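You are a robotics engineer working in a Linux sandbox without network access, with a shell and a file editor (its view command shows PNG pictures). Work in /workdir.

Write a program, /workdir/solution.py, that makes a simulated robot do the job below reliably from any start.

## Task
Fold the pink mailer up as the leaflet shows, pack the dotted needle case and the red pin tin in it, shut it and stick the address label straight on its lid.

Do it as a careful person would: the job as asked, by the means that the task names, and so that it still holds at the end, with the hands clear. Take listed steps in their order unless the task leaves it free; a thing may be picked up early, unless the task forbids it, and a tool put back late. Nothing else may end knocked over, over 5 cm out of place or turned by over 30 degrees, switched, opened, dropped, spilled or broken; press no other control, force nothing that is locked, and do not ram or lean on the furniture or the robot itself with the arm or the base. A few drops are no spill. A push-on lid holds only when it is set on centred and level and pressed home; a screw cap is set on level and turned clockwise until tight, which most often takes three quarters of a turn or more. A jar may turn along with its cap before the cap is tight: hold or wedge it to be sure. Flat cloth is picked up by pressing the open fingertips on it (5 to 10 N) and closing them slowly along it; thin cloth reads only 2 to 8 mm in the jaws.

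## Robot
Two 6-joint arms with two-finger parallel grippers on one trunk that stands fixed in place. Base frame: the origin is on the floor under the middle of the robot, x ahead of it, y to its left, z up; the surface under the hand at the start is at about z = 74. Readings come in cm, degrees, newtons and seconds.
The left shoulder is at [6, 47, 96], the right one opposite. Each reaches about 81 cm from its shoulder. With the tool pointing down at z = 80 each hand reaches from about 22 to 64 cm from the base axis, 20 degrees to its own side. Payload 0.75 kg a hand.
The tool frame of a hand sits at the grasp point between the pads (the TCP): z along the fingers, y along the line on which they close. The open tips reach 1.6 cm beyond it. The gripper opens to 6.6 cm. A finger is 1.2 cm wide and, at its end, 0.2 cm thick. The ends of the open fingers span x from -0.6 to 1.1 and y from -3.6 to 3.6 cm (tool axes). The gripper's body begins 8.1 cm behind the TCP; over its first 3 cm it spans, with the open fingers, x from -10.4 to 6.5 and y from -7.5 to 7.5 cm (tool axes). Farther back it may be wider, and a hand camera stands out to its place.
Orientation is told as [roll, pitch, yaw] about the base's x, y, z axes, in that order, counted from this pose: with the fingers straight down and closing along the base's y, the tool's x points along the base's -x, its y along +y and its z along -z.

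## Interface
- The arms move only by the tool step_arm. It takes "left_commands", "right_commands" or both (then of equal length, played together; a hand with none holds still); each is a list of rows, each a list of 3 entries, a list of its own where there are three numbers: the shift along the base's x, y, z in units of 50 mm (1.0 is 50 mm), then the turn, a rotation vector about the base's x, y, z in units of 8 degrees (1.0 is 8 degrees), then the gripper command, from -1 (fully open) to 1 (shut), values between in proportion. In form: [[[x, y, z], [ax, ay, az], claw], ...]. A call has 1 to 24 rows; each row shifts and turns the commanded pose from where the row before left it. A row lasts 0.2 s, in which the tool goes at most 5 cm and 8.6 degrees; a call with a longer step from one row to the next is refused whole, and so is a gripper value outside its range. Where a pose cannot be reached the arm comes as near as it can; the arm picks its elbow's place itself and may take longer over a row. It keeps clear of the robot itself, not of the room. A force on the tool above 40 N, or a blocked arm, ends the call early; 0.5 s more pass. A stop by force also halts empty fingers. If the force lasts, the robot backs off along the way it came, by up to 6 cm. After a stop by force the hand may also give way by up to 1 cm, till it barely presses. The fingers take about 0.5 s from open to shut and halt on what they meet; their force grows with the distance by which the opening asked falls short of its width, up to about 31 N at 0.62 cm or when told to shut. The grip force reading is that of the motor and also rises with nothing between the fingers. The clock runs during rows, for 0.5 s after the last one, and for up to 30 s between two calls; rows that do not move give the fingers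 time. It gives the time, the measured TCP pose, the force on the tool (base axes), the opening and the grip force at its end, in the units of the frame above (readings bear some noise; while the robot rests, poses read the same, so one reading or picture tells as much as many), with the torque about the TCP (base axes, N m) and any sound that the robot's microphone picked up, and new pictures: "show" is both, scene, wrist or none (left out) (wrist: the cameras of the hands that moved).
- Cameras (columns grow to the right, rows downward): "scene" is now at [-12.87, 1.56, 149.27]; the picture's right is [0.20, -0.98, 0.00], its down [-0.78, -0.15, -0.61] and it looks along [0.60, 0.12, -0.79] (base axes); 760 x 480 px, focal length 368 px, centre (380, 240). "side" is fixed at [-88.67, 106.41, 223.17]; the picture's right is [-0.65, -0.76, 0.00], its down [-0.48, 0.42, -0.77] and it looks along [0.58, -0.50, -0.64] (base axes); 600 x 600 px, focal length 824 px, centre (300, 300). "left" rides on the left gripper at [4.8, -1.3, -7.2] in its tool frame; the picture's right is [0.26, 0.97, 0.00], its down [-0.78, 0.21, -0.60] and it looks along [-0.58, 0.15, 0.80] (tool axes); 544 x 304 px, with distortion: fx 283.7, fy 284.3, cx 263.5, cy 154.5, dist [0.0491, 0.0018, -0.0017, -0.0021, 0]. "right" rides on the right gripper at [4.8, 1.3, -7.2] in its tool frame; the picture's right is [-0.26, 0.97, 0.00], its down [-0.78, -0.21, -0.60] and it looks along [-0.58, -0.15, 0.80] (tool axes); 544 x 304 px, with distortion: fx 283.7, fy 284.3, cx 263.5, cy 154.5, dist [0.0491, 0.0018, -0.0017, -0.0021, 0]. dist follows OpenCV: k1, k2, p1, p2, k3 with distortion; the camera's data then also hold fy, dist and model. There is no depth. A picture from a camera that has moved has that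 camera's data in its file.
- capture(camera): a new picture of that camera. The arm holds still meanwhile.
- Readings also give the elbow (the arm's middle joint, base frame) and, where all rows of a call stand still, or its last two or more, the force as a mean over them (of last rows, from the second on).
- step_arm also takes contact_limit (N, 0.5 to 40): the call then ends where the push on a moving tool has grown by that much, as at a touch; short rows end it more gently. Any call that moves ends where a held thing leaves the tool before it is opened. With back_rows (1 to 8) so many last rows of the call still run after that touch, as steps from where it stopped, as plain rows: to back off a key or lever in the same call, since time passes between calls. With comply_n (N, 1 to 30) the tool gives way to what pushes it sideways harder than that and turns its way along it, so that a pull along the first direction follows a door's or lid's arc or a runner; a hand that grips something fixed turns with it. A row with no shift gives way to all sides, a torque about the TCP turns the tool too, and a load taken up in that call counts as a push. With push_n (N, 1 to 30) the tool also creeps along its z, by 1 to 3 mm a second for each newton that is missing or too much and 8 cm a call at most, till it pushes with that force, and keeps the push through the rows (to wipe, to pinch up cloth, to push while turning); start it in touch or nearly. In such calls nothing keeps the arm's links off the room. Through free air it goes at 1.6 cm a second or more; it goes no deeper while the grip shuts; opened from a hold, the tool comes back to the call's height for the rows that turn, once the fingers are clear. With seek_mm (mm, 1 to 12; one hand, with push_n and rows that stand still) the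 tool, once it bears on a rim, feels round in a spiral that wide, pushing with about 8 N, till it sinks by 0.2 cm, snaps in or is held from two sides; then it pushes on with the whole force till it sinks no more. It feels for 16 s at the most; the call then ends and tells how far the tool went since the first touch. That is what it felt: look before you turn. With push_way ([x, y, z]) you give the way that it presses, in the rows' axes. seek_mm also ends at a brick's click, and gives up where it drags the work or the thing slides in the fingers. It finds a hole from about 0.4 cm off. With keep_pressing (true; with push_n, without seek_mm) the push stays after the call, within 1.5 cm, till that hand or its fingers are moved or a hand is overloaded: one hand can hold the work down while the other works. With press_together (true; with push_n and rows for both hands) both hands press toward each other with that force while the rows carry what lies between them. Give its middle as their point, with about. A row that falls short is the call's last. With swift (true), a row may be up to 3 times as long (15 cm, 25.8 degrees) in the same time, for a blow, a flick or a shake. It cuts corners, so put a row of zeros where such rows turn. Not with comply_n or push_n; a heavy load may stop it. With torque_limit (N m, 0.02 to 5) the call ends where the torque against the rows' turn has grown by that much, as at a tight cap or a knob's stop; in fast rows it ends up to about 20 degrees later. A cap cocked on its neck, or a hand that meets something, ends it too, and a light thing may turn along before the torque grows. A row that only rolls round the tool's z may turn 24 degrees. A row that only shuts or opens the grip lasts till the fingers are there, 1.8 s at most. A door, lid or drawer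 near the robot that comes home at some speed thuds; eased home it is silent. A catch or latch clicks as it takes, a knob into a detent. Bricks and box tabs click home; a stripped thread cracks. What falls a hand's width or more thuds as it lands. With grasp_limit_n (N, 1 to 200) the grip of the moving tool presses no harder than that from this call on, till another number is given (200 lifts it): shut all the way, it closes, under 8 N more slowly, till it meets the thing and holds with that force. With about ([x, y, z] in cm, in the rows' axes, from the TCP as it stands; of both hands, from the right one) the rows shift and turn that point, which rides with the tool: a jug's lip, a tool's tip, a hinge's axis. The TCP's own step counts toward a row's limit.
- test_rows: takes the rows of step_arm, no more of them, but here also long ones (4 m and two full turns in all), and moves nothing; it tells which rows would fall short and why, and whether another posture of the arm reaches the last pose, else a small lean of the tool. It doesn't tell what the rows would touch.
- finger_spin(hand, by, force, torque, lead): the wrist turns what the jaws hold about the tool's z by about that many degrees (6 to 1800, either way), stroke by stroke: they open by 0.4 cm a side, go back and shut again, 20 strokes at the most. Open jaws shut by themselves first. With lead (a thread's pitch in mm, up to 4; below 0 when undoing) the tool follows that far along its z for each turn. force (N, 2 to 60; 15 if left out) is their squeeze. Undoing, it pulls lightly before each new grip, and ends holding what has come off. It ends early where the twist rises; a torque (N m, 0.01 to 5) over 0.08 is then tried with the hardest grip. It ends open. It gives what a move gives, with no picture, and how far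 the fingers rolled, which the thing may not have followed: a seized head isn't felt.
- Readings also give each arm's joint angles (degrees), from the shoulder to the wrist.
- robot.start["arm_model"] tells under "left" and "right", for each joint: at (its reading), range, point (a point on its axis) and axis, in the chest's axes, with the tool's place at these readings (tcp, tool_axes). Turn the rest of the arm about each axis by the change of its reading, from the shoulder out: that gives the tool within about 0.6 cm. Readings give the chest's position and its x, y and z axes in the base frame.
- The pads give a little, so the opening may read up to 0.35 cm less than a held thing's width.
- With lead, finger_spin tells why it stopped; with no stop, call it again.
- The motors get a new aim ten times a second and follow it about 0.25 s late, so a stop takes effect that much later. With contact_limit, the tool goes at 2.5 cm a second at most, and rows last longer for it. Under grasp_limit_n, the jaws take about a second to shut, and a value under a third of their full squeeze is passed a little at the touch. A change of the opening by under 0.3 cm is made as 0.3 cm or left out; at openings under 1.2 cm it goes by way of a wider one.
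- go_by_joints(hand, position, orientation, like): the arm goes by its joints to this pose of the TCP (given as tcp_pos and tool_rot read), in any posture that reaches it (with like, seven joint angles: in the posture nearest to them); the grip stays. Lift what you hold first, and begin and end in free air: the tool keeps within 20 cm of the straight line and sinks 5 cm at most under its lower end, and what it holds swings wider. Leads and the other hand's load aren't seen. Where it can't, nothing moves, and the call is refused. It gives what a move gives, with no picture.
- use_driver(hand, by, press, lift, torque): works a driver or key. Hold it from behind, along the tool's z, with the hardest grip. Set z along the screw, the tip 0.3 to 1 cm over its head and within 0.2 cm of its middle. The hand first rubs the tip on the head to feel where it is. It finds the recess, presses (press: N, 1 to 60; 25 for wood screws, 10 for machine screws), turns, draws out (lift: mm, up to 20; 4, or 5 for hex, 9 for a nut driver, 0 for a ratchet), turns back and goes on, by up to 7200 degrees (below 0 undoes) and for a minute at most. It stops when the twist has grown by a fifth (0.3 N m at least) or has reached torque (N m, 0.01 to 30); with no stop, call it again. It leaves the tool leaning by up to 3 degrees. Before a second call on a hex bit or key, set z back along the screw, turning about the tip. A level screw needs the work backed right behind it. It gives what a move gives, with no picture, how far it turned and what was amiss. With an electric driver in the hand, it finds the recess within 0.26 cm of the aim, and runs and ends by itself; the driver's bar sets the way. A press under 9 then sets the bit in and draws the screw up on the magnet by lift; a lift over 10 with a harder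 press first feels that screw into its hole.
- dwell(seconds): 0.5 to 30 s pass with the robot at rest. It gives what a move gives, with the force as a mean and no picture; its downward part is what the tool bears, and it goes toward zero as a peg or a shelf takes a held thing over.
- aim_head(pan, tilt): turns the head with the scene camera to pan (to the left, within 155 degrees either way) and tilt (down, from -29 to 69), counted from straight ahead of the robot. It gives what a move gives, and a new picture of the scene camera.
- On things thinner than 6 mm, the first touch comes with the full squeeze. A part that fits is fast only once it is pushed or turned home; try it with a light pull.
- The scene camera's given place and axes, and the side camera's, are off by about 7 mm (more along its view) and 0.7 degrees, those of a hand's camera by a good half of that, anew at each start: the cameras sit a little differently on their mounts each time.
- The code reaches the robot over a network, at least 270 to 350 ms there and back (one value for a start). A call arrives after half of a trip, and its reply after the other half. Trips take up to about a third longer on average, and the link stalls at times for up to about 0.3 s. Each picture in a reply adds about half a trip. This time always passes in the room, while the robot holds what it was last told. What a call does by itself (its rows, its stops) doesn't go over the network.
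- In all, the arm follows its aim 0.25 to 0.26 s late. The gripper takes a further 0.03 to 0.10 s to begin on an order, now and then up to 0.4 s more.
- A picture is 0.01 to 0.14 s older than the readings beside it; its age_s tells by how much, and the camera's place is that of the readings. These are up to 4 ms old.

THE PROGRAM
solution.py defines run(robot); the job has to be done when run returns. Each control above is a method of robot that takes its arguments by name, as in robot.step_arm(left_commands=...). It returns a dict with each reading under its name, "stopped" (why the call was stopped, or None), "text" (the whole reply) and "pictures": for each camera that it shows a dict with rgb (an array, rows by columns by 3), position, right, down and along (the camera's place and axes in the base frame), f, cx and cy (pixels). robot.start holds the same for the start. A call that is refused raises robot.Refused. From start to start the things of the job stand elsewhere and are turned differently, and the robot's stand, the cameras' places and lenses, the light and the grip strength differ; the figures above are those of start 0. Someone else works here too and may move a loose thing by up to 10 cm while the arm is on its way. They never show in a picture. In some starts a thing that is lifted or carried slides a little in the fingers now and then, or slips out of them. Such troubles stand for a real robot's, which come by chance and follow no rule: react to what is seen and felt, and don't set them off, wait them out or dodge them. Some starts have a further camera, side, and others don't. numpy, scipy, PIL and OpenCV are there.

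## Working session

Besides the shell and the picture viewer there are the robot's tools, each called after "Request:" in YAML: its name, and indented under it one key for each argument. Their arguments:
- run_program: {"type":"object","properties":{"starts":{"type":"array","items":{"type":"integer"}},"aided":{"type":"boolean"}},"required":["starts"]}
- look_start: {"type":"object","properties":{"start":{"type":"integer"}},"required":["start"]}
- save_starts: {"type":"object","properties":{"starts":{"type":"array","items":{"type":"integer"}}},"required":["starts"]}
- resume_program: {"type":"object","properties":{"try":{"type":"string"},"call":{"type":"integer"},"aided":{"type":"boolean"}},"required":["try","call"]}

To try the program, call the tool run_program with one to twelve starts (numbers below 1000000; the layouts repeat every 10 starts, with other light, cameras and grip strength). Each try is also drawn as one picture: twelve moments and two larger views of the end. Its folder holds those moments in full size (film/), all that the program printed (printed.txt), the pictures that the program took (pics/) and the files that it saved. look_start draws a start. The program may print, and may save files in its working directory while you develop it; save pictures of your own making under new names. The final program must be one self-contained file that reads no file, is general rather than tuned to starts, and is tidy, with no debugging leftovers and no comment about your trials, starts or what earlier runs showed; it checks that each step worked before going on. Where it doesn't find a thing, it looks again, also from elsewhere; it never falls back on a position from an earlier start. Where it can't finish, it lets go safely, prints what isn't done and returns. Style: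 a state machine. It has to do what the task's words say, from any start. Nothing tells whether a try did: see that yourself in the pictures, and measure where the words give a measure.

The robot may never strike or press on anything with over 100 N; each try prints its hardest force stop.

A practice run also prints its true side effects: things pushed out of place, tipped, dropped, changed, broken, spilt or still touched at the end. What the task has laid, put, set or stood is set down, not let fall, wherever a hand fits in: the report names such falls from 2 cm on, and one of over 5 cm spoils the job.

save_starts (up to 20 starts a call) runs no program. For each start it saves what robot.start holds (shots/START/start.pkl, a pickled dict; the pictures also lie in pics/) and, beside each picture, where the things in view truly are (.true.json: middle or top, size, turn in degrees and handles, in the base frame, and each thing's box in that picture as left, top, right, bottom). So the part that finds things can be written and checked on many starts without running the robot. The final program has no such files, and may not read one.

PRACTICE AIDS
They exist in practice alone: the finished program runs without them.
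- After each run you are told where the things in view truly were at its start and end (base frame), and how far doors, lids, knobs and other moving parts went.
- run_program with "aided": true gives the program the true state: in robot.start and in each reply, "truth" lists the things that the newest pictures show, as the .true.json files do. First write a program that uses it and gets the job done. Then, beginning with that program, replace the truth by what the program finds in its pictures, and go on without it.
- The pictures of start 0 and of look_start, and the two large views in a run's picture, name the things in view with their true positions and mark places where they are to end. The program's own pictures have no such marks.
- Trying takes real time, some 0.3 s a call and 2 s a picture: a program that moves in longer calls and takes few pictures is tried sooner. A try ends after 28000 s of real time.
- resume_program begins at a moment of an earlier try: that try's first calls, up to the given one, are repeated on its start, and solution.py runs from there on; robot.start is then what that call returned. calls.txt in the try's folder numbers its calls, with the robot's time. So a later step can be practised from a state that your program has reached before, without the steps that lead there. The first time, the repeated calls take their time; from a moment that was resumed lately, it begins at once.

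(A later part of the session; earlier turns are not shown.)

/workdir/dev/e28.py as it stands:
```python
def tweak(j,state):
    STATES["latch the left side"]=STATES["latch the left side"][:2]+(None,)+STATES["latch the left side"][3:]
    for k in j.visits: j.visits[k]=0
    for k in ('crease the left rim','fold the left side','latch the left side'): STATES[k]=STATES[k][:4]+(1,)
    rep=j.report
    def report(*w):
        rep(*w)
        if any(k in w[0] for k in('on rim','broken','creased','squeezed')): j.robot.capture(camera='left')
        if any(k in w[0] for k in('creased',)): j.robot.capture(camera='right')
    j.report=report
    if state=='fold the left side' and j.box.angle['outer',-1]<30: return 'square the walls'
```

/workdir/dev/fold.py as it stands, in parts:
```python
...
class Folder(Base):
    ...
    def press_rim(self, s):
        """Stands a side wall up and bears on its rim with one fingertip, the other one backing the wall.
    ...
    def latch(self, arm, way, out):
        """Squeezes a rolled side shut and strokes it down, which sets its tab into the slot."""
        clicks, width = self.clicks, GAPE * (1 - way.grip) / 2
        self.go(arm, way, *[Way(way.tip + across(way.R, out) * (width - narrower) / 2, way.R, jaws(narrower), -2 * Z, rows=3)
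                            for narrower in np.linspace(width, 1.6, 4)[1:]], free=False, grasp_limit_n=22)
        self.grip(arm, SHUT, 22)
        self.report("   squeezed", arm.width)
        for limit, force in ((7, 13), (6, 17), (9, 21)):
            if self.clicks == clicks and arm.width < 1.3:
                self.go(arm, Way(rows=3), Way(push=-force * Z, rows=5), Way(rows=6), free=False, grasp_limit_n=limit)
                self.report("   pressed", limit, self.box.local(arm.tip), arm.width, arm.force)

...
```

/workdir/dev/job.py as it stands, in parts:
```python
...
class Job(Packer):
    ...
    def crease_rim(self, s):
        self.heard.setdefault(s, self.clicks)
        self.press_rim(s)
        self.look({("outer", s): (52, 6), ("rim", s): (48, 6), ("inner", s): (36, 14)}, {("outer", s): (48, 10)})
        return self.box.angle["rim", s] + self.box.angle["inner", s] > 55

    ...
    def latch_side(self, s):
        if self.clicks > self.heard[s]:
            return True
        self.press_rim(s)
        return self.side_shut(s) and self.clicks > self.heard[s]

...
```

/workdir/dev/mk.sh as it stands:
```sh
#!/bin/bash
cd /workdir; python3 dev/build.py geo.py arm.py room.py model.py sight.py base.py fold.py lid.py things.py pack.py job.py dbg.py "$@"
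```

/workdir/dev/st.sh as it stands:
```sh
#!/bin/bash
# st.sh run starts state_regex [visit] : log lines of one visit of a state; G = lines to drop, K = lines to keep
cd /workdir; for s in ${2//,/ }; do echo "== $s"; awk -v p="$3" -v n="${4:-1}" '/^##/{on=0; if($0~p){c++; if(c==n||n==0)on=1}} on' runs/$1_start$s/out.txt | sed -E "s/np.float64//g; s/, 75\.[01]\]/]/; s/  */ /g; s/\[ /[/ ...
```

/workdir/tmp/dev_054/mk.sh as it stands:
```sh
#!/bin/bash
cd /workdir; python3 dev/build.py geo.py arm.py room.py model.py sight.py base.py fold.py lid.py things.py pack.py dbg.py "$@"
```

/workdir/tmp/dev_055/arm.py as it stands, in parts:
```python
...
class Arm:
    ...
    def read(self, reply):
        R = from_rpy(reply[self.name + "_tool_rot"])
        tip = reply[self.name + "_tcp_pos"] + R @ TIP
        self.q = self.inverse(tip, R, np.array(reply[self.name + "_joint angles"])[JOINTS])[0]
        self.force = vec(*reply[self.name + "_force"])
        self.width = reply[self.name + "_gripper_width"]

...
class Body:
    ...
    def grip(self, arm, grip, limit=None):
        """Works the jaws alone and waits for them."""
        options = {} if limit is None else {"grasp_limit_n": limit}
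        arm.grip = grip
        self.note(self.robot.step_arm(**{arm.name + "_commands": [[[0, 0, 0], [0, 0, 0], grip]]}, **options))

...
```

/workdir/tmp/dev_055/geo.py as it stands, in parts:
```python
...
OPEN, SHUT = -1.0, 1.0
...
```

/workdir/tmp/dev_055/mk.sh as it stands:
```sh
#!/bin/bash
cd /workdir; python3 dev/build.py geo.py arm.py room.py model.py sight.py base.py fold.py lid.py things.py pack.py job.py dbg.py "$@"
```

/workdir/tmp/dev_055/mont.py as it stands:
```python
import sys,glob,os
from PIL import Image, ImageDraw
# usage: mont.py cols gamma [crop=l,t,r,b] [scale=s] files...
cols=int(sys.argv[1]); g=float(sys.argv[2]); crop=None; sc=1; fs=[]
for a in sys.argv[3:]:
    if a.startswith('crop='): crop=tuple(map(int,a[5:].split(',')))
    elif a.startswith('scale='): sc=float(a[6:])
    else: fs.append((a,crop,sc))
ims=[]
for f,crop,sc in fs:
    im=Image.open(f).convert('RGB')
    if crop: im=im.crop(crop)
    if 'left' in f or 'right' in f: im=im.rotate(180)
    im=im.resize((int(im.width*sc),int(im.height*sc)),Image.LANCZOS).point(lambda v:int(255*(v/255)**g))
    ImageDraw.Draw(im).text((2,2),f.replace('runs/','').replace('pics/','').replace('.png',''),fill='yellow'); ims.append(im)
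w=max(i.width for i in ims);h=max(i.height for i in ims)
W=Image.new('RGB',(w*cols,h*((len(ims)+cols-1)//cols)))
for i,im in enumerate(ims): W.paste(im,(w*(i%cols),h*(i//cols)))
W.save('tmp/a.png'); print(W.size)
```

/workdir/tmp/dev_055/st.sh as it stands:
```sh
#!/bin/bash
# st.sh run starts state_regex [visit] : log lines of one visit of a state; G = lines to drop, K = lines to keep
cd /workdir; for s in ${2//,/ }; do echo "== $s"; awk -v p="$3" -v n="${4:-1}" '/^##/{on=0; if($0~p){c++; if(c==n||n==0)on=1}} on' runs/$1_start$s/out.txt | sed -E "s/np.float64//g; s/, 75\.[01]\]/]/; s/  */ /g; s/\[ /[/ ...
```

Request:
resume_program:
  try: "055_start24"
  call: 119
  aided: true

```text
start 24: the program ran to its end; ended at 427 s after 6 calls; force stops 0; side effects: none; picture: runs/059_start24/film.png
truly, at the start (base frame, cm): pink mailer middle [33.8, -4.3, 75.0], turned -57.0 degrees; dotted needle case middle [50.6, 22.1, 75.7], turned 36.0 degrees; pink mailer inside top [34.1, -4.1, 75.2], turned -57.0 degrees; red pin tin middle [29.9, 30.0, 75.7], turned 141.0 degrees; address label middle [36.9, -32.4, 82.4], turned -93.0 degrees; pink mailer left back ear middle [34.7, 8.5, 75.0], turned to 0.0 degrees (shut 90.0, open 0.0); pink mailer left wall top middle [26.1, 7.6, 75.0], turned to -0.0 degrees (shut 90.0, open 0.0); pink mailer left lid wing middle [41.9, 12.0, 75.0], turned to 0.0 degrees (shut 90.0, open 0.0); pink mailer left inner wall middle [24.4, 10.1, 75.0], turned to -0.0 degrees (shut 90.0, open 0.0); pink mailer left outer wall middle [27.7, 5.0, 75.0], turned to 0.0 degrees (shut 90.0, open 0.0); pink mailer back wall middle [40.4, 0.0, 75.0], turned to -0.0 degrees (shut 90.0, open 0.0); pink mailer lid middle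 [46.9, 4.3, 75.0], turned to -0.0 degrees (shut 90.0, open 0.0); pink mailer left front ear middle [21.7, 0.1, 75.0], turned to -0.0 degrees (shut 90.0, open 0.0); black project board middle [37.9, -3.4, 74.4], turned -93.0 degrees; pink mailer right front ear middle [32.9, -17.1, 75.0], turned to -0.0 degrees (shut 90.0, open 0.0); pink mailer right outer wall middle [39.8, -13.6, 75.0], turned to 0.0 degrees (shut 90.0, open 0.0)
truly, at the end (base frame, cm): pink mailer middle [37.2, -1.2, 75.0], turned -92.0 degrees; dotted needle case middle [50.7, 22.1, 75.7], turned 36.0 degrees; pink mailer inside top [37.6, -1.3, 75.2], turned -92.0 degrees; red pin tin middle [30.0, 30.0, 75.7], turned 141.0 degrees; address label middle [37.0, -32.4, 82.4], turned -93.0 degrees; pink mailer left lid wing middle [44.2, 7.7, 85.5], turned to 0.4 degrees (shut 90.0, open 0.0); pink mailer right inner wall middle [36.5, -18.3, 75.9], turned to 17.8 degrees (shut 90.0, open 0.0); pink mailer left inner wall middle [38.0, 15.8, 75.7], turned to 13.5 degrees (shut 90.0, open 0.0); pink mailer right lid wing middle [43.4, -10.7, 85.5], turned to 0.3 degrees (shut 90.0, open 0.0); pink mailer right wall top middle [36.6, -15.4, 75.1], turned to 0.1 degrees (shut 90.0, open 0.0); pink mailer left wall top middle [37.8, 12.9, 75.1], turned to 0.9 degrees (shut 90.0, open 0.0); pink mailer right front ear middle [33.6, -9.3, 77.9], turned to 84.0 degrees (shut 90.0, open 0.0); pink mailer left front ear middle [34.3, 7.3, 77.9], turned to 78.5 degrees (shut 90.0, open 0.0); pink mailer left back ear middle [40.9, 6.9, 77.9], turned to 81.9 degrees (shut 90.0, open 0.0); pink mailer right outer wall middle [36.8, -12.3, 75.1], turned to 0.1 degrees (shut 90.0, open 0.0); pink mailer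 left outer wall middle [37.7, 9.9, 75.1], turned to 0.0 degrees (shut 90.0, open 0.0)
truly, parts that move: pink mailer left back ear turns from 90 (shut) to 0 (open) degrees: 0 at the start, 0 to 84.1 on the way, 81.9 at the end; pink mailer left wall top turns from 90 (shut) to 0 (open) degrees: -0 at the start, -0 to 0.9 on the way, 0.9 at the end; pink mailer left lid wing turns from 90 (shut) to 0 (open) degrees: 0 at the start, 0 to 0.4 on the way, 0.4 at the end; pink mailer left inner wall turns from 90 (shut) to 0 (open) degrees: -0 at the start, -0 to 13.5 on the way, 13.5 at the end; pink mailer left outer wall turns from 90 (shut) to 0 (open) degrees: 0 at the start, 0 to 0 on the way, 0 at the end; pink mailer back wall turns from 90 (shut) to 0 (open) degrees: -0 at the start, -0 to 90.8 on the way, 82 at the end; pink mailer lid turns from 90 (shut) to 0 (open) degrees: -0 at the start, -0 to 0.3 on the way, 0.3 at the end; pink mailer left front ear turns from 90 (shut) to 0 (open) degrees: -0 at the start, -0 to 78.5 on the way, 78.5 at the end
```

```bash
cd /workdir; X='s/RBE=.*//; s/RIW=.*//' G='guess\|^ n\|^ press ' dev/st.sh 059 24 . 0; ls runs/059_start24/pics
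```

```text
== 24
## square the walls n 119 t 406
 wall held 0.18 [-0.25 -0.03 -0.17] [1.1 -2.2 0.2] | M[37.2, -1.2]-92 BW=91 FW=83 LBE=82 LFE=78 LIW=14
look 0.97 | M[37.2, -1.2]-92 LBE=82 LFE=78 LIW=14 RFE=84 
EXC AttributeError("Cant get local object tweak.<locals>.report") [(main, 2186), (work, 2082), (checkpoint, 2182), (save, 2194)]
real 33
157_left.json
157_left.png
157_right.json
157_right.png
163_left.json
163_left.png
163_right.json
163_right.png
```

```bash
cd /workdir; sed -i 's/    rep=j.report/    rep=Dev.report/; s/def report(\*w):/def report(j,*w):/; s/        rep(\*w)/        rep(j,*w)/; s/    j.report=report/    Dev.report=report/' dev/e28.py; dev/mk.sh e28.py runs/055_start24/ck_119* runs/055_start29/ck_121*
```

```text
(no output)
```

Request:
resume_program:
  try: "055_start24"
  call: 119
  aided: true

```text
start 24: the program ran to its end; ended at 545 s after 51 calls; force stops 0; side effects: none; picture: runs/060_start24/film.png
truly, at the start (base frame, cm): pink mailer middle [33.8, -4.3, 75.0], turned -57.0 degrees; dotted needle case middle [50.6, 22.1, 75.7], turned 36.0 degrees; pink mailer inside top [34.1, -4.1, 75.2], turned -57.0 degrees; red pin tin middle [29.9, 30.0, 75.7], turned 141.0 degrees; address label middle [36.9, -32.4, 82.4], turned -93.0 degrees; pink mailer left back ear middle [34.7, 8.5, 75.0], turned to 0.0 degrees (shut 90.0, open 0.0); pink mailer left wall top middle [26.1, 7.6, 75.0], turned to -0.0 degrees (shut 90.0, open 0.0); pink mailer left lid wing middle [41.9, 12.0, 75.0], turned to 0.0 degrees (shut 90.0, open 0.0); pink mailer left inner wall middle [24.4, 10.1, 75.0], turned to -0.0 degrees (shut 90.0, open 0.0); pink mailer left outer wall middle [27.7, 5.0, 75.0], turned to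 0.0 degrees (shut 90.0, open 0.0); pink mailer back wall middle [40.4, 0.0, 75.0], turned to -0.0 degrees (shut 90.0, open 0.0); pink mailer lid middle [46.9, 4.3, 75.0], turned to -0.0 degrees (shut 90.0, open 0.0); pink mailer left front ear middle [21.7, 0.1, 75.0], turned to -0.0 degrees (shut 90.0, open 0.0); black project board middle [37.9, -3.4, 74.4], turned -93.0 degrees; pink mailer right front ear middle [32.9, -17.1, 75.0], turned to -0.0 degrees (shut 90.0, open 0.0); pink mailer right outer wall middle [39.8, -13.6, 75.0], turned to 0.0 degrees (shut 90.0, open 0.0)
truly, at the end (base frame, cm): pink mailer middle [36.8, -1.0, 75.0], turned -90.0 degrees; dotted needle case middle [50.7, 22.2, 75.7], turned 36.0 degrees; pink mailer inside top [37.2, -1.0, 75.2], turned -90.0 degrees; red pin tin middle [30.0, 30.0, 75.7], turned 141.0 degrees; address label middle [37.0, -32.4, 82.4], turned -93.0 degrees; label feeder middle [41.5, -32.6, 78.6], turned -93.0 degrees; pink mailer right inner wall middle [36.7, -18.0, 75.9], turned to 17.7 degrees (shut 90.0, open 0.0); pink mailer right lid wing middle [42.3, -10.2, 85.6], turned to 0.3 degrees (shut 90.0, open 0.0); pink mailer right wall top middle [36.7, -15.2, 75.1], turned to 0.1 degrees (shut 90.0, open 0.0); pink mailer left lid wing middle [42.4, 8.2, 85.6], turned to 0.4 degrees (shut 90.0, open 0.0); pink mailer right front ear middle [33.8, -9.2, 77.7], turned to 83.7 degrees (shut 90.0, open 0.0); pink mailer right outer wall middle [36.7, -12.1, 75.1], turned to 0.3 degrees (shut 90.0, open 0.0); pink mailer left wall top middle [36.9, 7.1, 80.6], turned to 79.3 degrees (shut 90.0, open 0.0); pink mailer right back ear middle [39.8, -9.2, 77.7], turned to 84.4 degrees (shut 90.0, open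 0.0); pink mailer left front ear middle [33.9, 7.1, 77.7], turned to 89.4 degrees (shut 90.0, open 0.0); pink mailer left outer wall middle [36.9, 7.4, 77.8], turned to 89.6 degrees (shut 90.0, open 0.0)
truly, parts that move: pink mailer left back ear turns from 90 (shut) to 0 (open) degrees: 0 at the start, 0 to 105.1 on the way, 89.4 at the end; pink mailer left wall top turns from 90 (shut) to 0 (open) degrees: -0 at the start, -0 to 84.9 on the way, 79.3 at the end; pink mailer left lid wing turns from 90 (shut) to 0 (open) degrees: 0 at the start, 0 to 0.4 on the way, 0.4 at the end; pink mailer left inner wall turns from 90 (shut) to 0 (open) degrees: -0 at the start, -0 to 110.8 on the way, 99.8 at the end; pink mailer left outer wall turns from 90 (shut) to 0 (open) degrees: 0 at the start, 0 to 92.6 on the way, 89.6 at the end; pink mailer back wall turns from 90 (shut) to 0 (open) degrees: -0 at the start, -0 to 90.7 on the way, 88 at the end; pink mailer lid turns from 90 (shut) to 0 (open) degrees: -0 at the start, -0 to 0.3 on the way, -0 at the end; pink mailer left front ear turns from 90 (shut) to 0 (open) degrees: -0 at the start, -0 to 106.2 on the way, 89.4 at the end
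```

```bash
cd /workdir; X='s/RBE=.*//; s/RIW=.*//' G='guess\|^ n\|^ press ' dev/st.sh 060 24 . 0; ls runs/060_start24/pics | grep png | tr '\n' ' '
```

```text
== 24
## square the walls n 119 t 406
 wall held 0.18 [-0.22 -0.02 -0.17] [1.1 -2.2 0.2] | M[37.2, -1.2]-93 BW=91 FW=83 LBE=82 LFE=78 LIW=14
look 0.94 | M[37.1, -1.2]-93 LBE=82 LFE=78 LIW=14 RFE=84 
## raise the left side n 125 t 426
 raise [0.01 0.08 0.11] [2.4 0.2 -1.] | M[37.2, -1.2]-93 BW=82 FW=83 LBE=82 LFE=78 LIW=41 LOW=6 LWT=12 
 raise [-0.04 0.1 -0.24] [-1.7 2.9 1.3] | M[37.2, -1.2]-93 BW=81 FW=82 LBE=84 LIW=66 LWT=14 
look 0.94 | M[37.2, -1.2]-93 LBE=84 LFE=81 LIW=33 LOW=31 RFE=84 
## crease the left rim n 132 t 447
 on rim [0.1 0. 0.04] [0.5 0.5 8.8] | M[37.2, -1.2]-93 BW=80 FW=81 LBE=90 LFE=90 LIW=65 LOW=90 LWT=11 
 broken [0.44 -0. -0.04] [3.7 2.1 14.9] | M[37.2, -1.1]-93 BW=80 FW=81 LBE=105 LFE=106 LIW=53 LOW=93 LWT=34 
 creased [0.1 -0.1 -0.21] [2.4 -1.1 27.] | M[37.2, -1.1, 75.2]-93/1 BW=82 FW=82 LBE=89 LFE=89 LIW=40 LOW=88 LWT=84 
look 0.94 | M[37.2, -1.4]-92 LBE=84 LFE=81 LIW=37 LOW=53 LWT=48 RFE=84 
## fold the left side n 150 t 486
 over [-0.22 -0.09 -0.31] [-1.7 2.8 1.8] 4.48 | M[37.2, -1.4]-92 BW=81 FW=82 LBE=89 LFE=89 LIW=41 LOW=86 LWT=53 
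 over [-0.2 -0.18 -0.36] [-0.5 2.4 2.4] 3.83 | M[37.2, -1.4]-92 BW=81 FW=82 LBE=92 LFE=90 LIW=62 LOW=90 LWT=74 
 over [-0.02 -0.12 -0.16] [-2.3 1.5 2.6] 3.6 | M[37.2, -1.4]-92 BW=81 FW=82 LBE=89 LFE=89 LIW=75 LOW=88 LWT=80 
 squeezed 0.97 | M[37.2, -1.1, 75.2]-93/1 BW=82 FW=82 LBE=90 LFE=90 LIW=111 LOW=90 LWT=69 
 pressed 7 [-8.3 -0.28 1.52] 1.07 [2.1 -2.4 13.1] | M[37.1, -1.1]-92 BW=82 FW=82 LBE=90 LFE=90 LIW=106 LOW=90 LWT=74 
 pressed 6 [-8.36 -0.44 1.14] 1.1 [4.7 -7.2 10.] | M[37.1, -1.1]-92 BW=82 FW=82 LBE=90 LFE=90 LIW=103 LOW=90 LWT=77 
 ! 45 heard: click
 pressed 9 [-8.47 -0.68 0.71] 1.14 [5. -6.5 12.9] | M[37.0, -1.0]-92 BW=84 FW=83 LBE=90 LFE=90 LIW=101 LOW=90 LWT=80 
 left | M[36.8, -1.0]-90 FW=88 LBE=89 LFE=89 LIW=100 LOW=90 LWT=79 
look 0.92 | M[36.8, -1.0]-90 LBE=89 LFE=89 LIW=100 LOW=90 LWT=79 RFE=84 
## latch the left side n 167 t 536
END None {} 545
real 239
157_left.png 157_right.png 163_left.png 163_right.png 171_left.png 171_right.png 176_left.png 180_left.png 188_left.png 189_right.png 191_left.png 191_right.png 203_left.png 209_left.png 209_right.png 
```

```bash
cd /workdir; python3 - <<'E'
s=open('dev/fold.py').read()
s=s.replace("free=False, grasp_limit_n=22)\n        self.grip(arm, SHUT, 22)","free=False, grasp_limit_n=9)\n        self.grip(arm, SHUT, 9)")
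open('dev/fold.py','w').write(s)
E
sed -i "/capture/d" dev/e28.py; dev/mk.sh e28.py runs/055_start24/ck_119* runs/055_start29/ck_121*; python3 dev/mont.py 2 0.7 runs/060_start24/pics/{176,180,188,203}_left.png
```

```text
(1088, 608)
```

Request:
resume_program:
  try: "055_start29"
  call: 121
  aided: true

```text
start 29: the program ran to its end; ended at 573 s after 60 calls; force stops 0; side effects: none; picture: runs/061_start29/film.png
truly, at the start (base frame, cm): pink mailer middle [40.2, 1.2, 75.0], turned -92.0 degrees; dotted needle case middle [63.4, 25.4, 75.7], turned -116.0 degrees; pink mailer inside top [40.6, 1.2, 75.2], turned -92.0 degrees; red pin tin middle [31.4, 24.9, 75.7], turned -109.0 degrees; address label middle [46.9, -28.0, 82.4], turned -92.0 degrees; pink mailer right front ear middle [32.2, -8.8, 75.0], turned to -0.0 degrees (shut 90.0, open 0.0); pink mailer right wall top middle [39.8, -12.9, 75.0], turned to -0.0 degrees (shut 90.0, open 0.0); pink mailer right outer wall middle [39.9, -9.8, 75.0], turned to 0.0 degrees (shut 90.0, open 0.0); pink mailer right inner wall middle [39.7, -15.9, 75.0], turned to -0.0 degrees (shut 90.0, open 0.0); pink mailer left front ear middle [32.7, 11.7, 75.0], turned to -0.0 degrees (shut 90.0, open 0.0); pink mailer front wall middle [32.3, 1.5, 75.0], turned to 0.0 degrees (shut 90.0, open 0.0); pink mailer right back ear middle [47.7, -9.2, 75.0], turned to 0.0 degrees (shut 90.0, open 0.0); pink mailer left wall top middle [40.6, 15.4, 75.0], turned to -0.0 degrees (shut 90.0, open 0.0); pink mailer left inner wall middle [40.7, 18.4, 75.0], turned to -0.0 degrees (shut 90.0, open 0.0); pink mailer left outer wall middle [40.5, 12.3, 75.0], turned to 0.0 degrees (shut 90.0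, open 0.0); pink mailer back wall middle [48.1, 1.0, 75.0], turned to -0.0 degrees (shut 90.0, open 0.0)
truly, at the end (base frame, cm): pink mailer middle [39.3, 4.1, 75.0], turned -83.0 degrees; dotted needle case middle [63.5, 25.4, 75.7], turned -116.0 degrees; pink mailer inside top [39.7, 4.2, 75.2], turned -83.0 degrees; red pin tin middle [30.8, 25.8, 75.7], turned -106.0 degrees; address label middle [47.0, -28.0, 82.4], turned -92.0 degrees; pink mailer left lid wing middle [43.5, 13.9, 85.6], turned to 1.0 degrees (shut 90.0, open 0.0); pink mailer left wall top middle [38.3, 12.1, 80.5], turned to 94.1 degrees (shut 90.0, open 0.0); label feeder middle [51.6, -28.1, 78.6], turned -92.0 degrees; pink mailer left front ear middle [35.3, 11.7, 77.7], turned to 89.4 degrees (shut 90.0, open 0.0); pink mailer left outer wall middle [38.3, 12.4, 77.8], turned to 89.5 degrees (shut 90.0, open 0.0); pink mailer left inner wall middle [38.3, 11.7, 77.8], turned to 85.1 degrees (shut 90.0, open 0.0); pink mailer left back ear middle [41.3, 12.4, 77.7], turned to 89.4 degrees (shut 90.0, open 0.0); pink mailer right inner wall middle [41.3, -12.8, 76.1], turned to 20.7 degrees (shut 90.0, open 0.0); pink mailer tuck flap middle [44.7, 4.8, 92.9], turned to -0.0 degrees (shut 90.0, open 0.0); pink mailer right wall top middle [41.0, -10.0, 75.1], turned to 0.2 degrees (shut 90.0, open 0.0); pink mailer lid middle [44.6, 4.8, 85.5], turned to 0.6 degrees (shut 90.0, open 0.0)
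truly, parts that move: pink mailer right front ear turns from 90 (shut) to 0 (open) degrees: -0 at the start, -0 to 81.9 on the way, 81.6 at the end; pink mailer right wall top turns from 90 (shut) to 0 (open) degrees: -0 at the start, -0 to 0.2 on the way, 0.2 at the end; pink mailer right outer wall turns from 90 (shut) to 0 (open) degrees: 0 at the start, 0 to 0.7 on the way, 0.6 at the end; pink mailer right inner wall turns from 90 (shut) to 0 (open) degrees: -0 at the start, -0 to 20.7 on the way, 20.7 at the end; pink mailer left front ear turns from 90 (shut) to 0 (open) degrees: -0 at the start, -0 to 106.9 on the way, 89.4 at the end; pink mailer front wall turns from 90 (shut) to 0 (open) degrees: 0 at the start, 0 to 91.9 on the way, 88.5 at the end; pink mailer right back ear turns from 90 (shut) to 0 (open) degrees: 0 at the start, 0 to 84.9 on the way, 84.6 at the end; pink mailer left wall top turns from 90 (shut) to 0 (open) degrees: -0 at the start, -0 to 94.3 on the way, 94.1 at the end
```

```bash
cd /workdir; X='s/RBE=.*//; s/RIW=.*//' G='guess\|^ n\|^ press ' dev/st.sh 061 29 . 0
```

```text
== 29
## square the walls n 121 t 400
 wall held 0.19 [-0.24 -0.09 -0.22] [-0.8 0.2 5.8] | M[39.3, 3.6]-83 BW=92 FW=82 LBE=83 LFE=82 LIW=14 
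 wall held 0.19 [-0.14 -0.07 -0.13] [-2.3 2.8 3.8] | M[39.2, 3.6]-83 BW=81 FW=92 LBE=82 LFE=84 LIW=14 
look 1.0 | M[39.2, 3.5]-83 LBE=82 LFE=82 LIW=14 
## raise the left side n 132 t 432
 raise [0.12 0.07 0.21] [2.2 -0.3 -1.7] | M[39.3, 3.6]-83 BW=81 FW=87 LBE=82 LFE=82 LIW=36 LOW=13 LWT=10 
 raise [0.08 0.1 -0.27] [-2.6 1.9 3.1] | M[39.3, 3.6]-83 BW=80 FW=85 LBE=86 LIW=61 LOW=76 LWT=14 
look 0.95 | M[39.3, 3.6]-83 LBE=84 LFE=82 LIW=30 LOW=35 RFE=82 
## crease the left rim n 139 t 452
 on rim [0.06 0.01 0.15] [-1.9 1.3 9.4] | M[39.3, 3.6]-83 BW=79 FW=83 LBE=97 LFE=102 LIW=61 LOW=92 LWT=16 
 broken [0.39 0. -0.05] [1.8 4. 12.] | M[39.3, 3.6]-83 BW=79 FW=83 LBE=100 LFE=107 LIW=35 LOW=92 LWT=59 
 creased [0.22 -0.03 0.03] [1.5 -0.2 28.3] | M[39.3, 3.6]-83 BW=80 FW=83 LBE=98 LFE=90 LIW=32 LOW=90 LWT=79 
look 0.98 | M[39.3, 3.5]-83 LFE=82 LIW=32 LOW=53 LWT=45 
## fold the left side n 152 t 486
 over [-0.15 -0.03 -0.27] [-3.5 2.2 2.6] 4.52 | M[39.3, 3.5]-83 BW=80 FW=82 LBE=89 LFE=89 LIW=37 LOW=88 LWT=56 
 over [-0.19 0.12 -0.24] [-0.8 1.2 3.1] 3.71 | M[39.4, 3.5]-83 BW=81 FW=82 LBE=90 LFE=90 LIW=68 LOW=90 LWT=70 
 over [-0. -0.04 -0.27] [-0.5 2.4 1.6] 3.63 | M[39.5, 3.3]-82 BW=82 FW=82 LBE=89 LFE=89 LIW=79 LOW=89 LWT=80 
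 squeezed 1.08 | M[39.3, 3.9, 75.2]-83/1 BW=82 FW=82 LBE=90 LFE=90 LIW=110 LOW=90 LWT=70 
 pressed 7 [-8.51 -0.08 1.39] 1.16 [1.5 -2.7 9.6] | M[39.3, 3.9]-83 BW=82 FW=82 LBE=90 LFE=90 LIW=105 LOW=90 LWT=75 
 pressed 6 [-8.61 -0.35 0.85] 1.23 [3.2 -3.6 9.2] | M[39.2, 4.0]-83 BW=82 FW=82 LBE=90 LFE=90 LIW=103 LOW=90 LWT=78 
 pressed 9 [-8.65 -0.42 0.68] 1.23 [4.2 -6.1 10.9] | M[39.2, 4.1]-83 BW=82 FW=82 LBE=90 LFE=90 LIW=101 LOW=90 LWT=79 
 left | M[39.2, 4.2]-83 FW=82 LBE=89 LFE=89 LIW=103 LOW=90 LWT=76 
look 0.94 | M[39.2, 4.2]-83 LBE=89 LFE=89 LIW=103 LOW=90 LWT=76 RFE=82 
## latch the left side n 167 t 532
 on rim [-0.03 -0.37 -0.32] [0. -0.2 0.4] | M[39.2, 4.2]-83 BW=82 FW=82 LBE=89 LFE=89 LIW=103 LOW=90 LWT=76 
 ! 50 heard: click
 broken [-0.04 -0.38 -0.3] [-2.6 10.7 21.5] | M[39.2, 4.2]-83 BW=88 FW=88 LBE=90 LFE=90 LIW=92 LOW=90 LWT=87 
 creased [0.01 -0.34 -0.04] [-4.6 6.1 24.8] | M[39.3, 4.1]-83 BW=88 FW=88 LBE=91 LFE=90 LIW=85 LOW=90 LWT=94 
look 0.98 | M[39.3, 4.1]-83 LBE=89 LFE=89 LIW=85 LOW=90 LWT=94 RFE=82 
END None {} 573
real 287
```

```bash
cd /workdir; python3 - <<'E'
s=open('dev/job.py').read()
s=s.replace("""        if self.clicks > self.heard[s]:
            return True
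        self.press_rim(s)""","""        self.press_rim(s)""")
open('dev/job.py','w').write(s)
E
cp -r dev tmp/dev_062; dev/mk.sh; python3 dev/dry.py 3 2>&1 | tail -2
```

```text
END fold the left side {'fold the left side': 5, 'latch the left side': 4} 839
sim time 839 calls 352
```

Request:
run_program:
  starts: [30,31,32,33,34,35,36,37,38,39]
  aided: true

```text
start 30: the program ran to its end; ended at 1226 s after 402 calls; force stops 2, the hardest at 50 N; side effects: none; picture: runs/062_start30/film.png
truly, at the start (base frame, cm): pink mailer middle [40.1, -9.2, 75.0], turned 5.0 degrees; dotted needle case middle [56.9, 28.1, 75.7], turned 62.0 degrees; pink mailer inside top [40.1, -8.8, 75.2], turned 5.0 degrees; red pin tin middle [32.0, 26.3, 75.7], turned -23.0 degrees; address label middle [40.8, -29.2, 82.4], turned -91.0 degrees; pink mailer tuck flap middle [38.0, 13.8, 75.0], turned to -0.0 degrees (shut 90.0, open 0.0); pink mailer left lid wing middle [29.5, 5.6, 75.0], turned to 0.0 degrees (shut 90.0, open 0.0); pink mailer lid middle [38.7, 6.4, 75.0], turned to -0.0 degrees (shut 90.0, open 0.0); pink mailer left outer wall middle [29.1, -10.2, 75.0], turned to -0.0 degrees (shut 90.0, open 0.0); pink mailer left front ear middle [30.7, -17.8, 75.0], turned to -0.0 degrees (shut 90.0, open 0.0); pink mailer left wall top middle [26.0, -10.5, 75.0], turned to -0.0 degrees (shut 90.0, open 0.0); pink mailer back wall middle [39.4, -1.3, 75.0], turned to -0.0 degrees (shut 90.0, open 0.0); pink mailer right lid wing middle [47.8, 7.3, 75.0], turned to 0.0 degrees (shut 90.0, open 0.0); pink mailer left back ear middle [29.2, -2.4, 75.0], turned to 0.0 degrees (shut 90.0, open 0.0); pink mailer front wall middle [40.9, -17.0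, 75.0], turned to 0.0 degrees (shut 90.0, open 0.0); black project board middle [41.0, -0.2, 74.4], turned -91.0 degrees
truly, at the end (base frame, cm): pink mailer middle [35.8, -2.2, 75.0], turned -89.0 degrees; dotted needle case middle [36.3, 1.2, 76.0], turned 1.0 degrees; pink mailer inside top [36.2, -2.2, 75.2], turned -89.0 degrees; red pin tin middle [36.2, -5.4, 76.0], turned -52.0 degrees; address label middle [36.0, -4.6, 80.5], turned -88.0 degrees; label feeder middle [45.6, -29.3, 78.6], turned -91.0 degrees; pink mailer right wall top middle [36.0, -10.2, 80.5], turned to 92.6 degrees (shut 90.0, open 0.0); pink mailer right outer wall middle [36.0, -10.5, 77.8], turned to 89.5 degrees (shut 90.0, open 0.0); pink mailer right inner wall middle [36.0, -9.8, 77.9], turned to 86.7 degrees (shut 90.0, open 0.0); pink mailer right lid wing middle [36.0, -9.4, 78.3], turned to 90.5 degrees (shut 90.0, open 0.0); pink mailer right back ear middle [38.8, -10.1, 77.6], turned to 89.4 degrees (shut 90.0, open 0.0); pink mailer left wall top middle [35.6, 5.8, 80.5], turned to 91.4 degrees (shut 90.0, open 0.0); pink mailer left front ear middle [32.6, 5.8, 77.7], turned to 89.4 degrees (shut 90.0, open 0.0); pink mailer left outer wall middle [35.6, 6.2, 77.8], turned to 89.5 degrees (shut 90.0, open 0.0); pink mailer left inner wall middle [35.6, 5.5, 77.9], turned to 87.8 degrees (shut 90.0, open 0.0); pink mailer left lid wing middle [35.7, 5.0, 78.3], turned to 90.9 degrees (shut 90.0, open 0.0)
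truly, parts that move: pink mailer tuck flap turns from 90 (shut) to 0 (open) degrees: -0 at the start, -12.2 to 113.1 on the way, 88.2 at the end; pink mailer left lid wing turns from 90 (shut) to 0 (open) degrees: 0 at the start, -2 to 162.6 on the way, 90.9 at the end; pink mailer lid turns from 90 (shut) to 0 (open) degrees: -0 at the start, -28.9 to 91.5 on the way, 91.3 at the end; pink mailer left outer wall turns from 90 (shut) to 0 (open) degrees: -0 at the start, -0.3 to 92.1 on the way, 89.5 at the end; pink mailer left front ear turns from 90 (shut) to 0 (open) degrees: -0 at the start, -53 to 146.4 on the way, 89.4 at the end; pink mailer left wall top turns from 90 (shut) to 0 (open) degrees: -0 at the start, -1.5 to 94.3 on the way, 91.4 at the end; pink mailer back wall turns from 90 (shut) to 0 (open) degrees: -0 at the start, -0.1 to 142.4 on the way, 91.4 at the end; pink mailer right lid wing turns from 90 (shut) to 0 (open) degrees: 0 at the start, -0.9 to 163.9 on the way, 90.5 at the end

start 31: the program ran to its end; ended at 1171 s after 382 calls; force stops 0; side effects: none; picture: runs/062_start31/film.png
truly, at the start (base frame, cm): pink mailer middle [34.7, 0.3, 75.0], turned -115.0 degrees; dotted needle case middle [48.2, 31.8, 75.7], turned -90.0 degrees; pink mailer inside top [35.1, 0.1, 75.2], turned -115.0 degrees; red pin tin middle [29.5, 24.2, 75.7], turned 29.0 degrees; address label middle [44.5, -31.6, 82.4], turned -87.0 degrees; pink mailer left inner wall middle [42.1, 15.8, 75.0], turned to -0.0 degrees (shut 90.0, open 0.0); pink mailer left wall top middle [40.8, 13.1, 75.0], turned to -0.0 degrees (shut 90.0, open 0.0); pink mailer left front ear middle [32.1, 12.8, 75.0], turned to -0.0 degrees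 (shut 90.0, open 0.0); pink mailer left outer wall middle [39.5, 10.3, 75.0], turned to 0.0 degrees (shut 90.0, open 0.0); pink mailer left back ear middle [46.1, 6.2, 75.0], turned to 0.0 degrees (shut 90.0, open 0.0); pink mailer right outer wall middle [29.9, -9.8, 75.0], turned to 0.0 degrees (shut 90.0, open 0.0); pink mailer right wall top middle [28.6, -12.6, 75.0], turned to -0.0 degrees (shut 90.0, open 0.0); pink mailer right front ear middle [23.3, -5.7, 75.0], turned to -0.0 degrees (shut 90.0, open 0.0); pink mailer right inner wall middle [27.3, -15.3, 75.0], turned to -0.0 degrees (shut 90.0, open 0.0); pink mailer front wall middle [27.6, 3.6, 75.0], turned to 0.0 degrees (shut 90.0, open 0.0); pink mailer right back ear middle [37.3, -12.3, 75.0], turned to 0.0 degrees (shut 90.0, open 0.0)
truly, at the end (base frame, cm): pink mailer middle [35.6, -1.2, 75.0], turned -89.0 degrees; dotted needle case middle [36.1, 2.4, 76.0], turned -178.0 degrees; pink mailer inside top [36.0, -1.2, 75.2], turned -89.0 degrees; red pin tin middle [36.4, -4.2, 76.0], turned -30.0 degrees; address label middle [36.0, -3.5, 80.5], turned -88.0 degrees; label feeder middle [49.2, -31.4, 78.6], turned -87.0 degrees; pink mailer right wall top middle [35.8, -9.2, 80.5], turned to 93.0 degrees (shut 90.0, open 0.0); pink mailer right front ear middle [32.9, -9.3, 77.7], turned to 89.4 degrees (shut 90.0, open 0.0); pink mailer right outer wall middle [35.8, -9.6, 77.8], turned to 89.5 degrees (shut 90.0, open 0.0); pink mailer left wall top middle [35.4, 6.8, 80.5], turned to 90.8 degrees (shut 90.0, open 0.0); pink mailer right inner wall middle [35.8, -8.8, 77.8], turned to 86.2 degrees (shut 90.0, open 0.0); pink mailer right lid wing middle [35.9, -8.4, 78.3], turned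 to 90.8 degrees (shut 90.0, open 0.0); pink mailer right back ear middle [38.7, -9.1, 77.6], turned to 89.4 degrees (shut 90.0, open 0.0); pink mailer left front ear middle [32.4, 6.7, 77.7], turned to 89.4 degrees (shut 90.0, open 0.0); pink mailer left outer wall middle [35.4, 7.2, 77.8], turned to 89.5 degrees (shut 90.0, open 0.0); pink mailer left inner wall middle [35.4, 6.4, 77.9], turned to 88.4 degrees (shut 90.0, open 0.0)
truly, parts that move: pink mailer left inner wall turns from 90 (shut) to 0 (open) degrees: -0 at the start, -0 to 110.2 on the way, 88.4 at the end; pink mailer left wall top turns from 90 (shut) to 0 (open) degrees: -0 at the start, -1.4 to 94.3 on the way, 90.8 at the end; pink mailer left front ear turns from 90 (shut) to 0 (open) degrees: -0 at the start, -52.9 to 144 on the way, 89.4 at the end; pink mailer left outer wall turns from 90 (shut) to 0 (open) degrees: 0 at the start, -0.2 to 92 on the way, 89.5 at the end; pink mailer left back ear turns from 90 (shut) to 0 (open) degrees: 0 at the start, -15.3 to 149.8 on the way, 89.4 at the end; pink mailer right outer wall turns from 90 (shut) to 0 (open) degrees: 0 at the start, -0.2 to 90.6 on the way, 89.5 at the end; pink mailer right wall top turns from 90 (shut) to 0 (open) degrees: -0 at the start, -0 to 98.7 on the way, 93 at the end; pink mailer right front ear turns from 90 (shut) to 0 (open) degrees: -0 at the start, -52.9 to 146.2 on the way, 89.4 at the end

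start 32: the program ran to its end; ended at 1153 s after 390 calls; force stops 1, the hardest at 42 N; side effects: none; picture: runs/062_start32/film.png
truly, at the start (base frame, cm): pink mailer middle [34.0, 1.7, 75.0], turned -86.0 degrees; dotted needle case middle [49.6, 26.1, 75.7], turned 117.0 degrees; pink mailer inside top [34.4, 1.7, 75.2], turned -86.0 degrees; red pin tin middle [35.7, 30.5, 75.7], turned 91.0 degrees; address label middle [36.1, -26.8, 82.4], turned -92.0 degrees; pink mailer left inner wall middle [32.7, 18.8, 75.0], turned to -0.0 degrees (shut 90.0, open 0.0); pink mailer right wall top middle [35.0, -12.4, 75.0], turned to -0.0 degrees (shut 90.0, open 0.0); pink mailer left wall top middle [33.0, 15.9, 75.0], turned to -0.0 degrees (shut 90.0, open 0.0); pink mailer right outer wall middle [34.8, -9.4, 75.0], turned to 0.0 degrees (shut 90.0, open 0.0); pink mailer right inner wall middle [35.3, -15.4, 75.0], turned to -0.0 degrees (shut 90.0, open 0.0); pink mailer left outer wall middle [33.2, 12.8, 75.0], turned to 0.0 degrees (shut 90.0, open 0.0); pink mailer left back ear middle [41.0, 12.5, 75.0], turned to 0.0 degrees (shut 90.0, open 0.0); pink mailer right front ear middle [27.0, -9.1, 75.0], turned to -0.0 degrees (shut 90.0, open 0.0); pink mailer right back ear middle [42.5, -7.9, 75.0], turned to 0.0 degrees (shut 90.0, open 0.0); label feeder middle [40.6, -27.0, 78.6], turned -92.0 degrees; pink mailer left front ear middle [25.5, 11.3, 75.0], turned to -0.0 degrees (shut 90.0, open 0.0)
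truly, at the end (base frame, cm): pink mailer middle [48.3, -11.5, 75.0], turned -61.0 degrees; dotted needle case middle [47.0, -7.5, 76.0], turned 28.0 degrees; pink mailer inside top [48.6, -11.3, 75.2], turned -61.0 degrees; red pin tin middle [49.3, -13.6, 76.0], turned 71.0 degrees; address label middle [36.2, -26.9, 82.4], turned -92.0 degrees; label feeder middle [40.8, -27.0, 78.6], turned -92.0 degrees; pink mailer tuck flap middle [43.8, -14.0, 85.9], turned to 53.2 degrees (shut 90.0, open 0.0); pink mailer right lid wing middle [51.7, -17.9, 82.0], turned to 88.6 degrees (shut 90.0, open 0.0); pink mailer right front ear middle [49.6, -19.9, 77.6], turned to 89.4 degrees (shut 90.0, open 0.0); pink mailer front wall middle [43.8, -14.0, 77.8], turned to 90.4 degrees (shut 90.0, open 0.0); pink mailer right wall top middle [52.1, -18.5, 80.5], turned to 92.6 degrees (shut 90.0, open 0.0); pink mailer lid middle [49.3, -11.0, 83.6], turned to 52.8 degrees (shut 90.0, open 0.0); pink mailer right outer wall middle [52.3, -18.8, 77.8], turned to 89.5 degrees (shut 90.0, open 0.0); pink mailer right inner wall middle [51.9, -18.2, 77.9], turned to 86.6 degrees (shut 90.0, open 0.0); pink mailer right back ear middle [54.7, -17.1, 77.7], turned to 89.4 degrees (shut 90.0, open 0.0); pink mailer left lid wing middle [44.7, -5.2, 82.0], turned to 90.0 degrees (shut 90.0, open 0.0)
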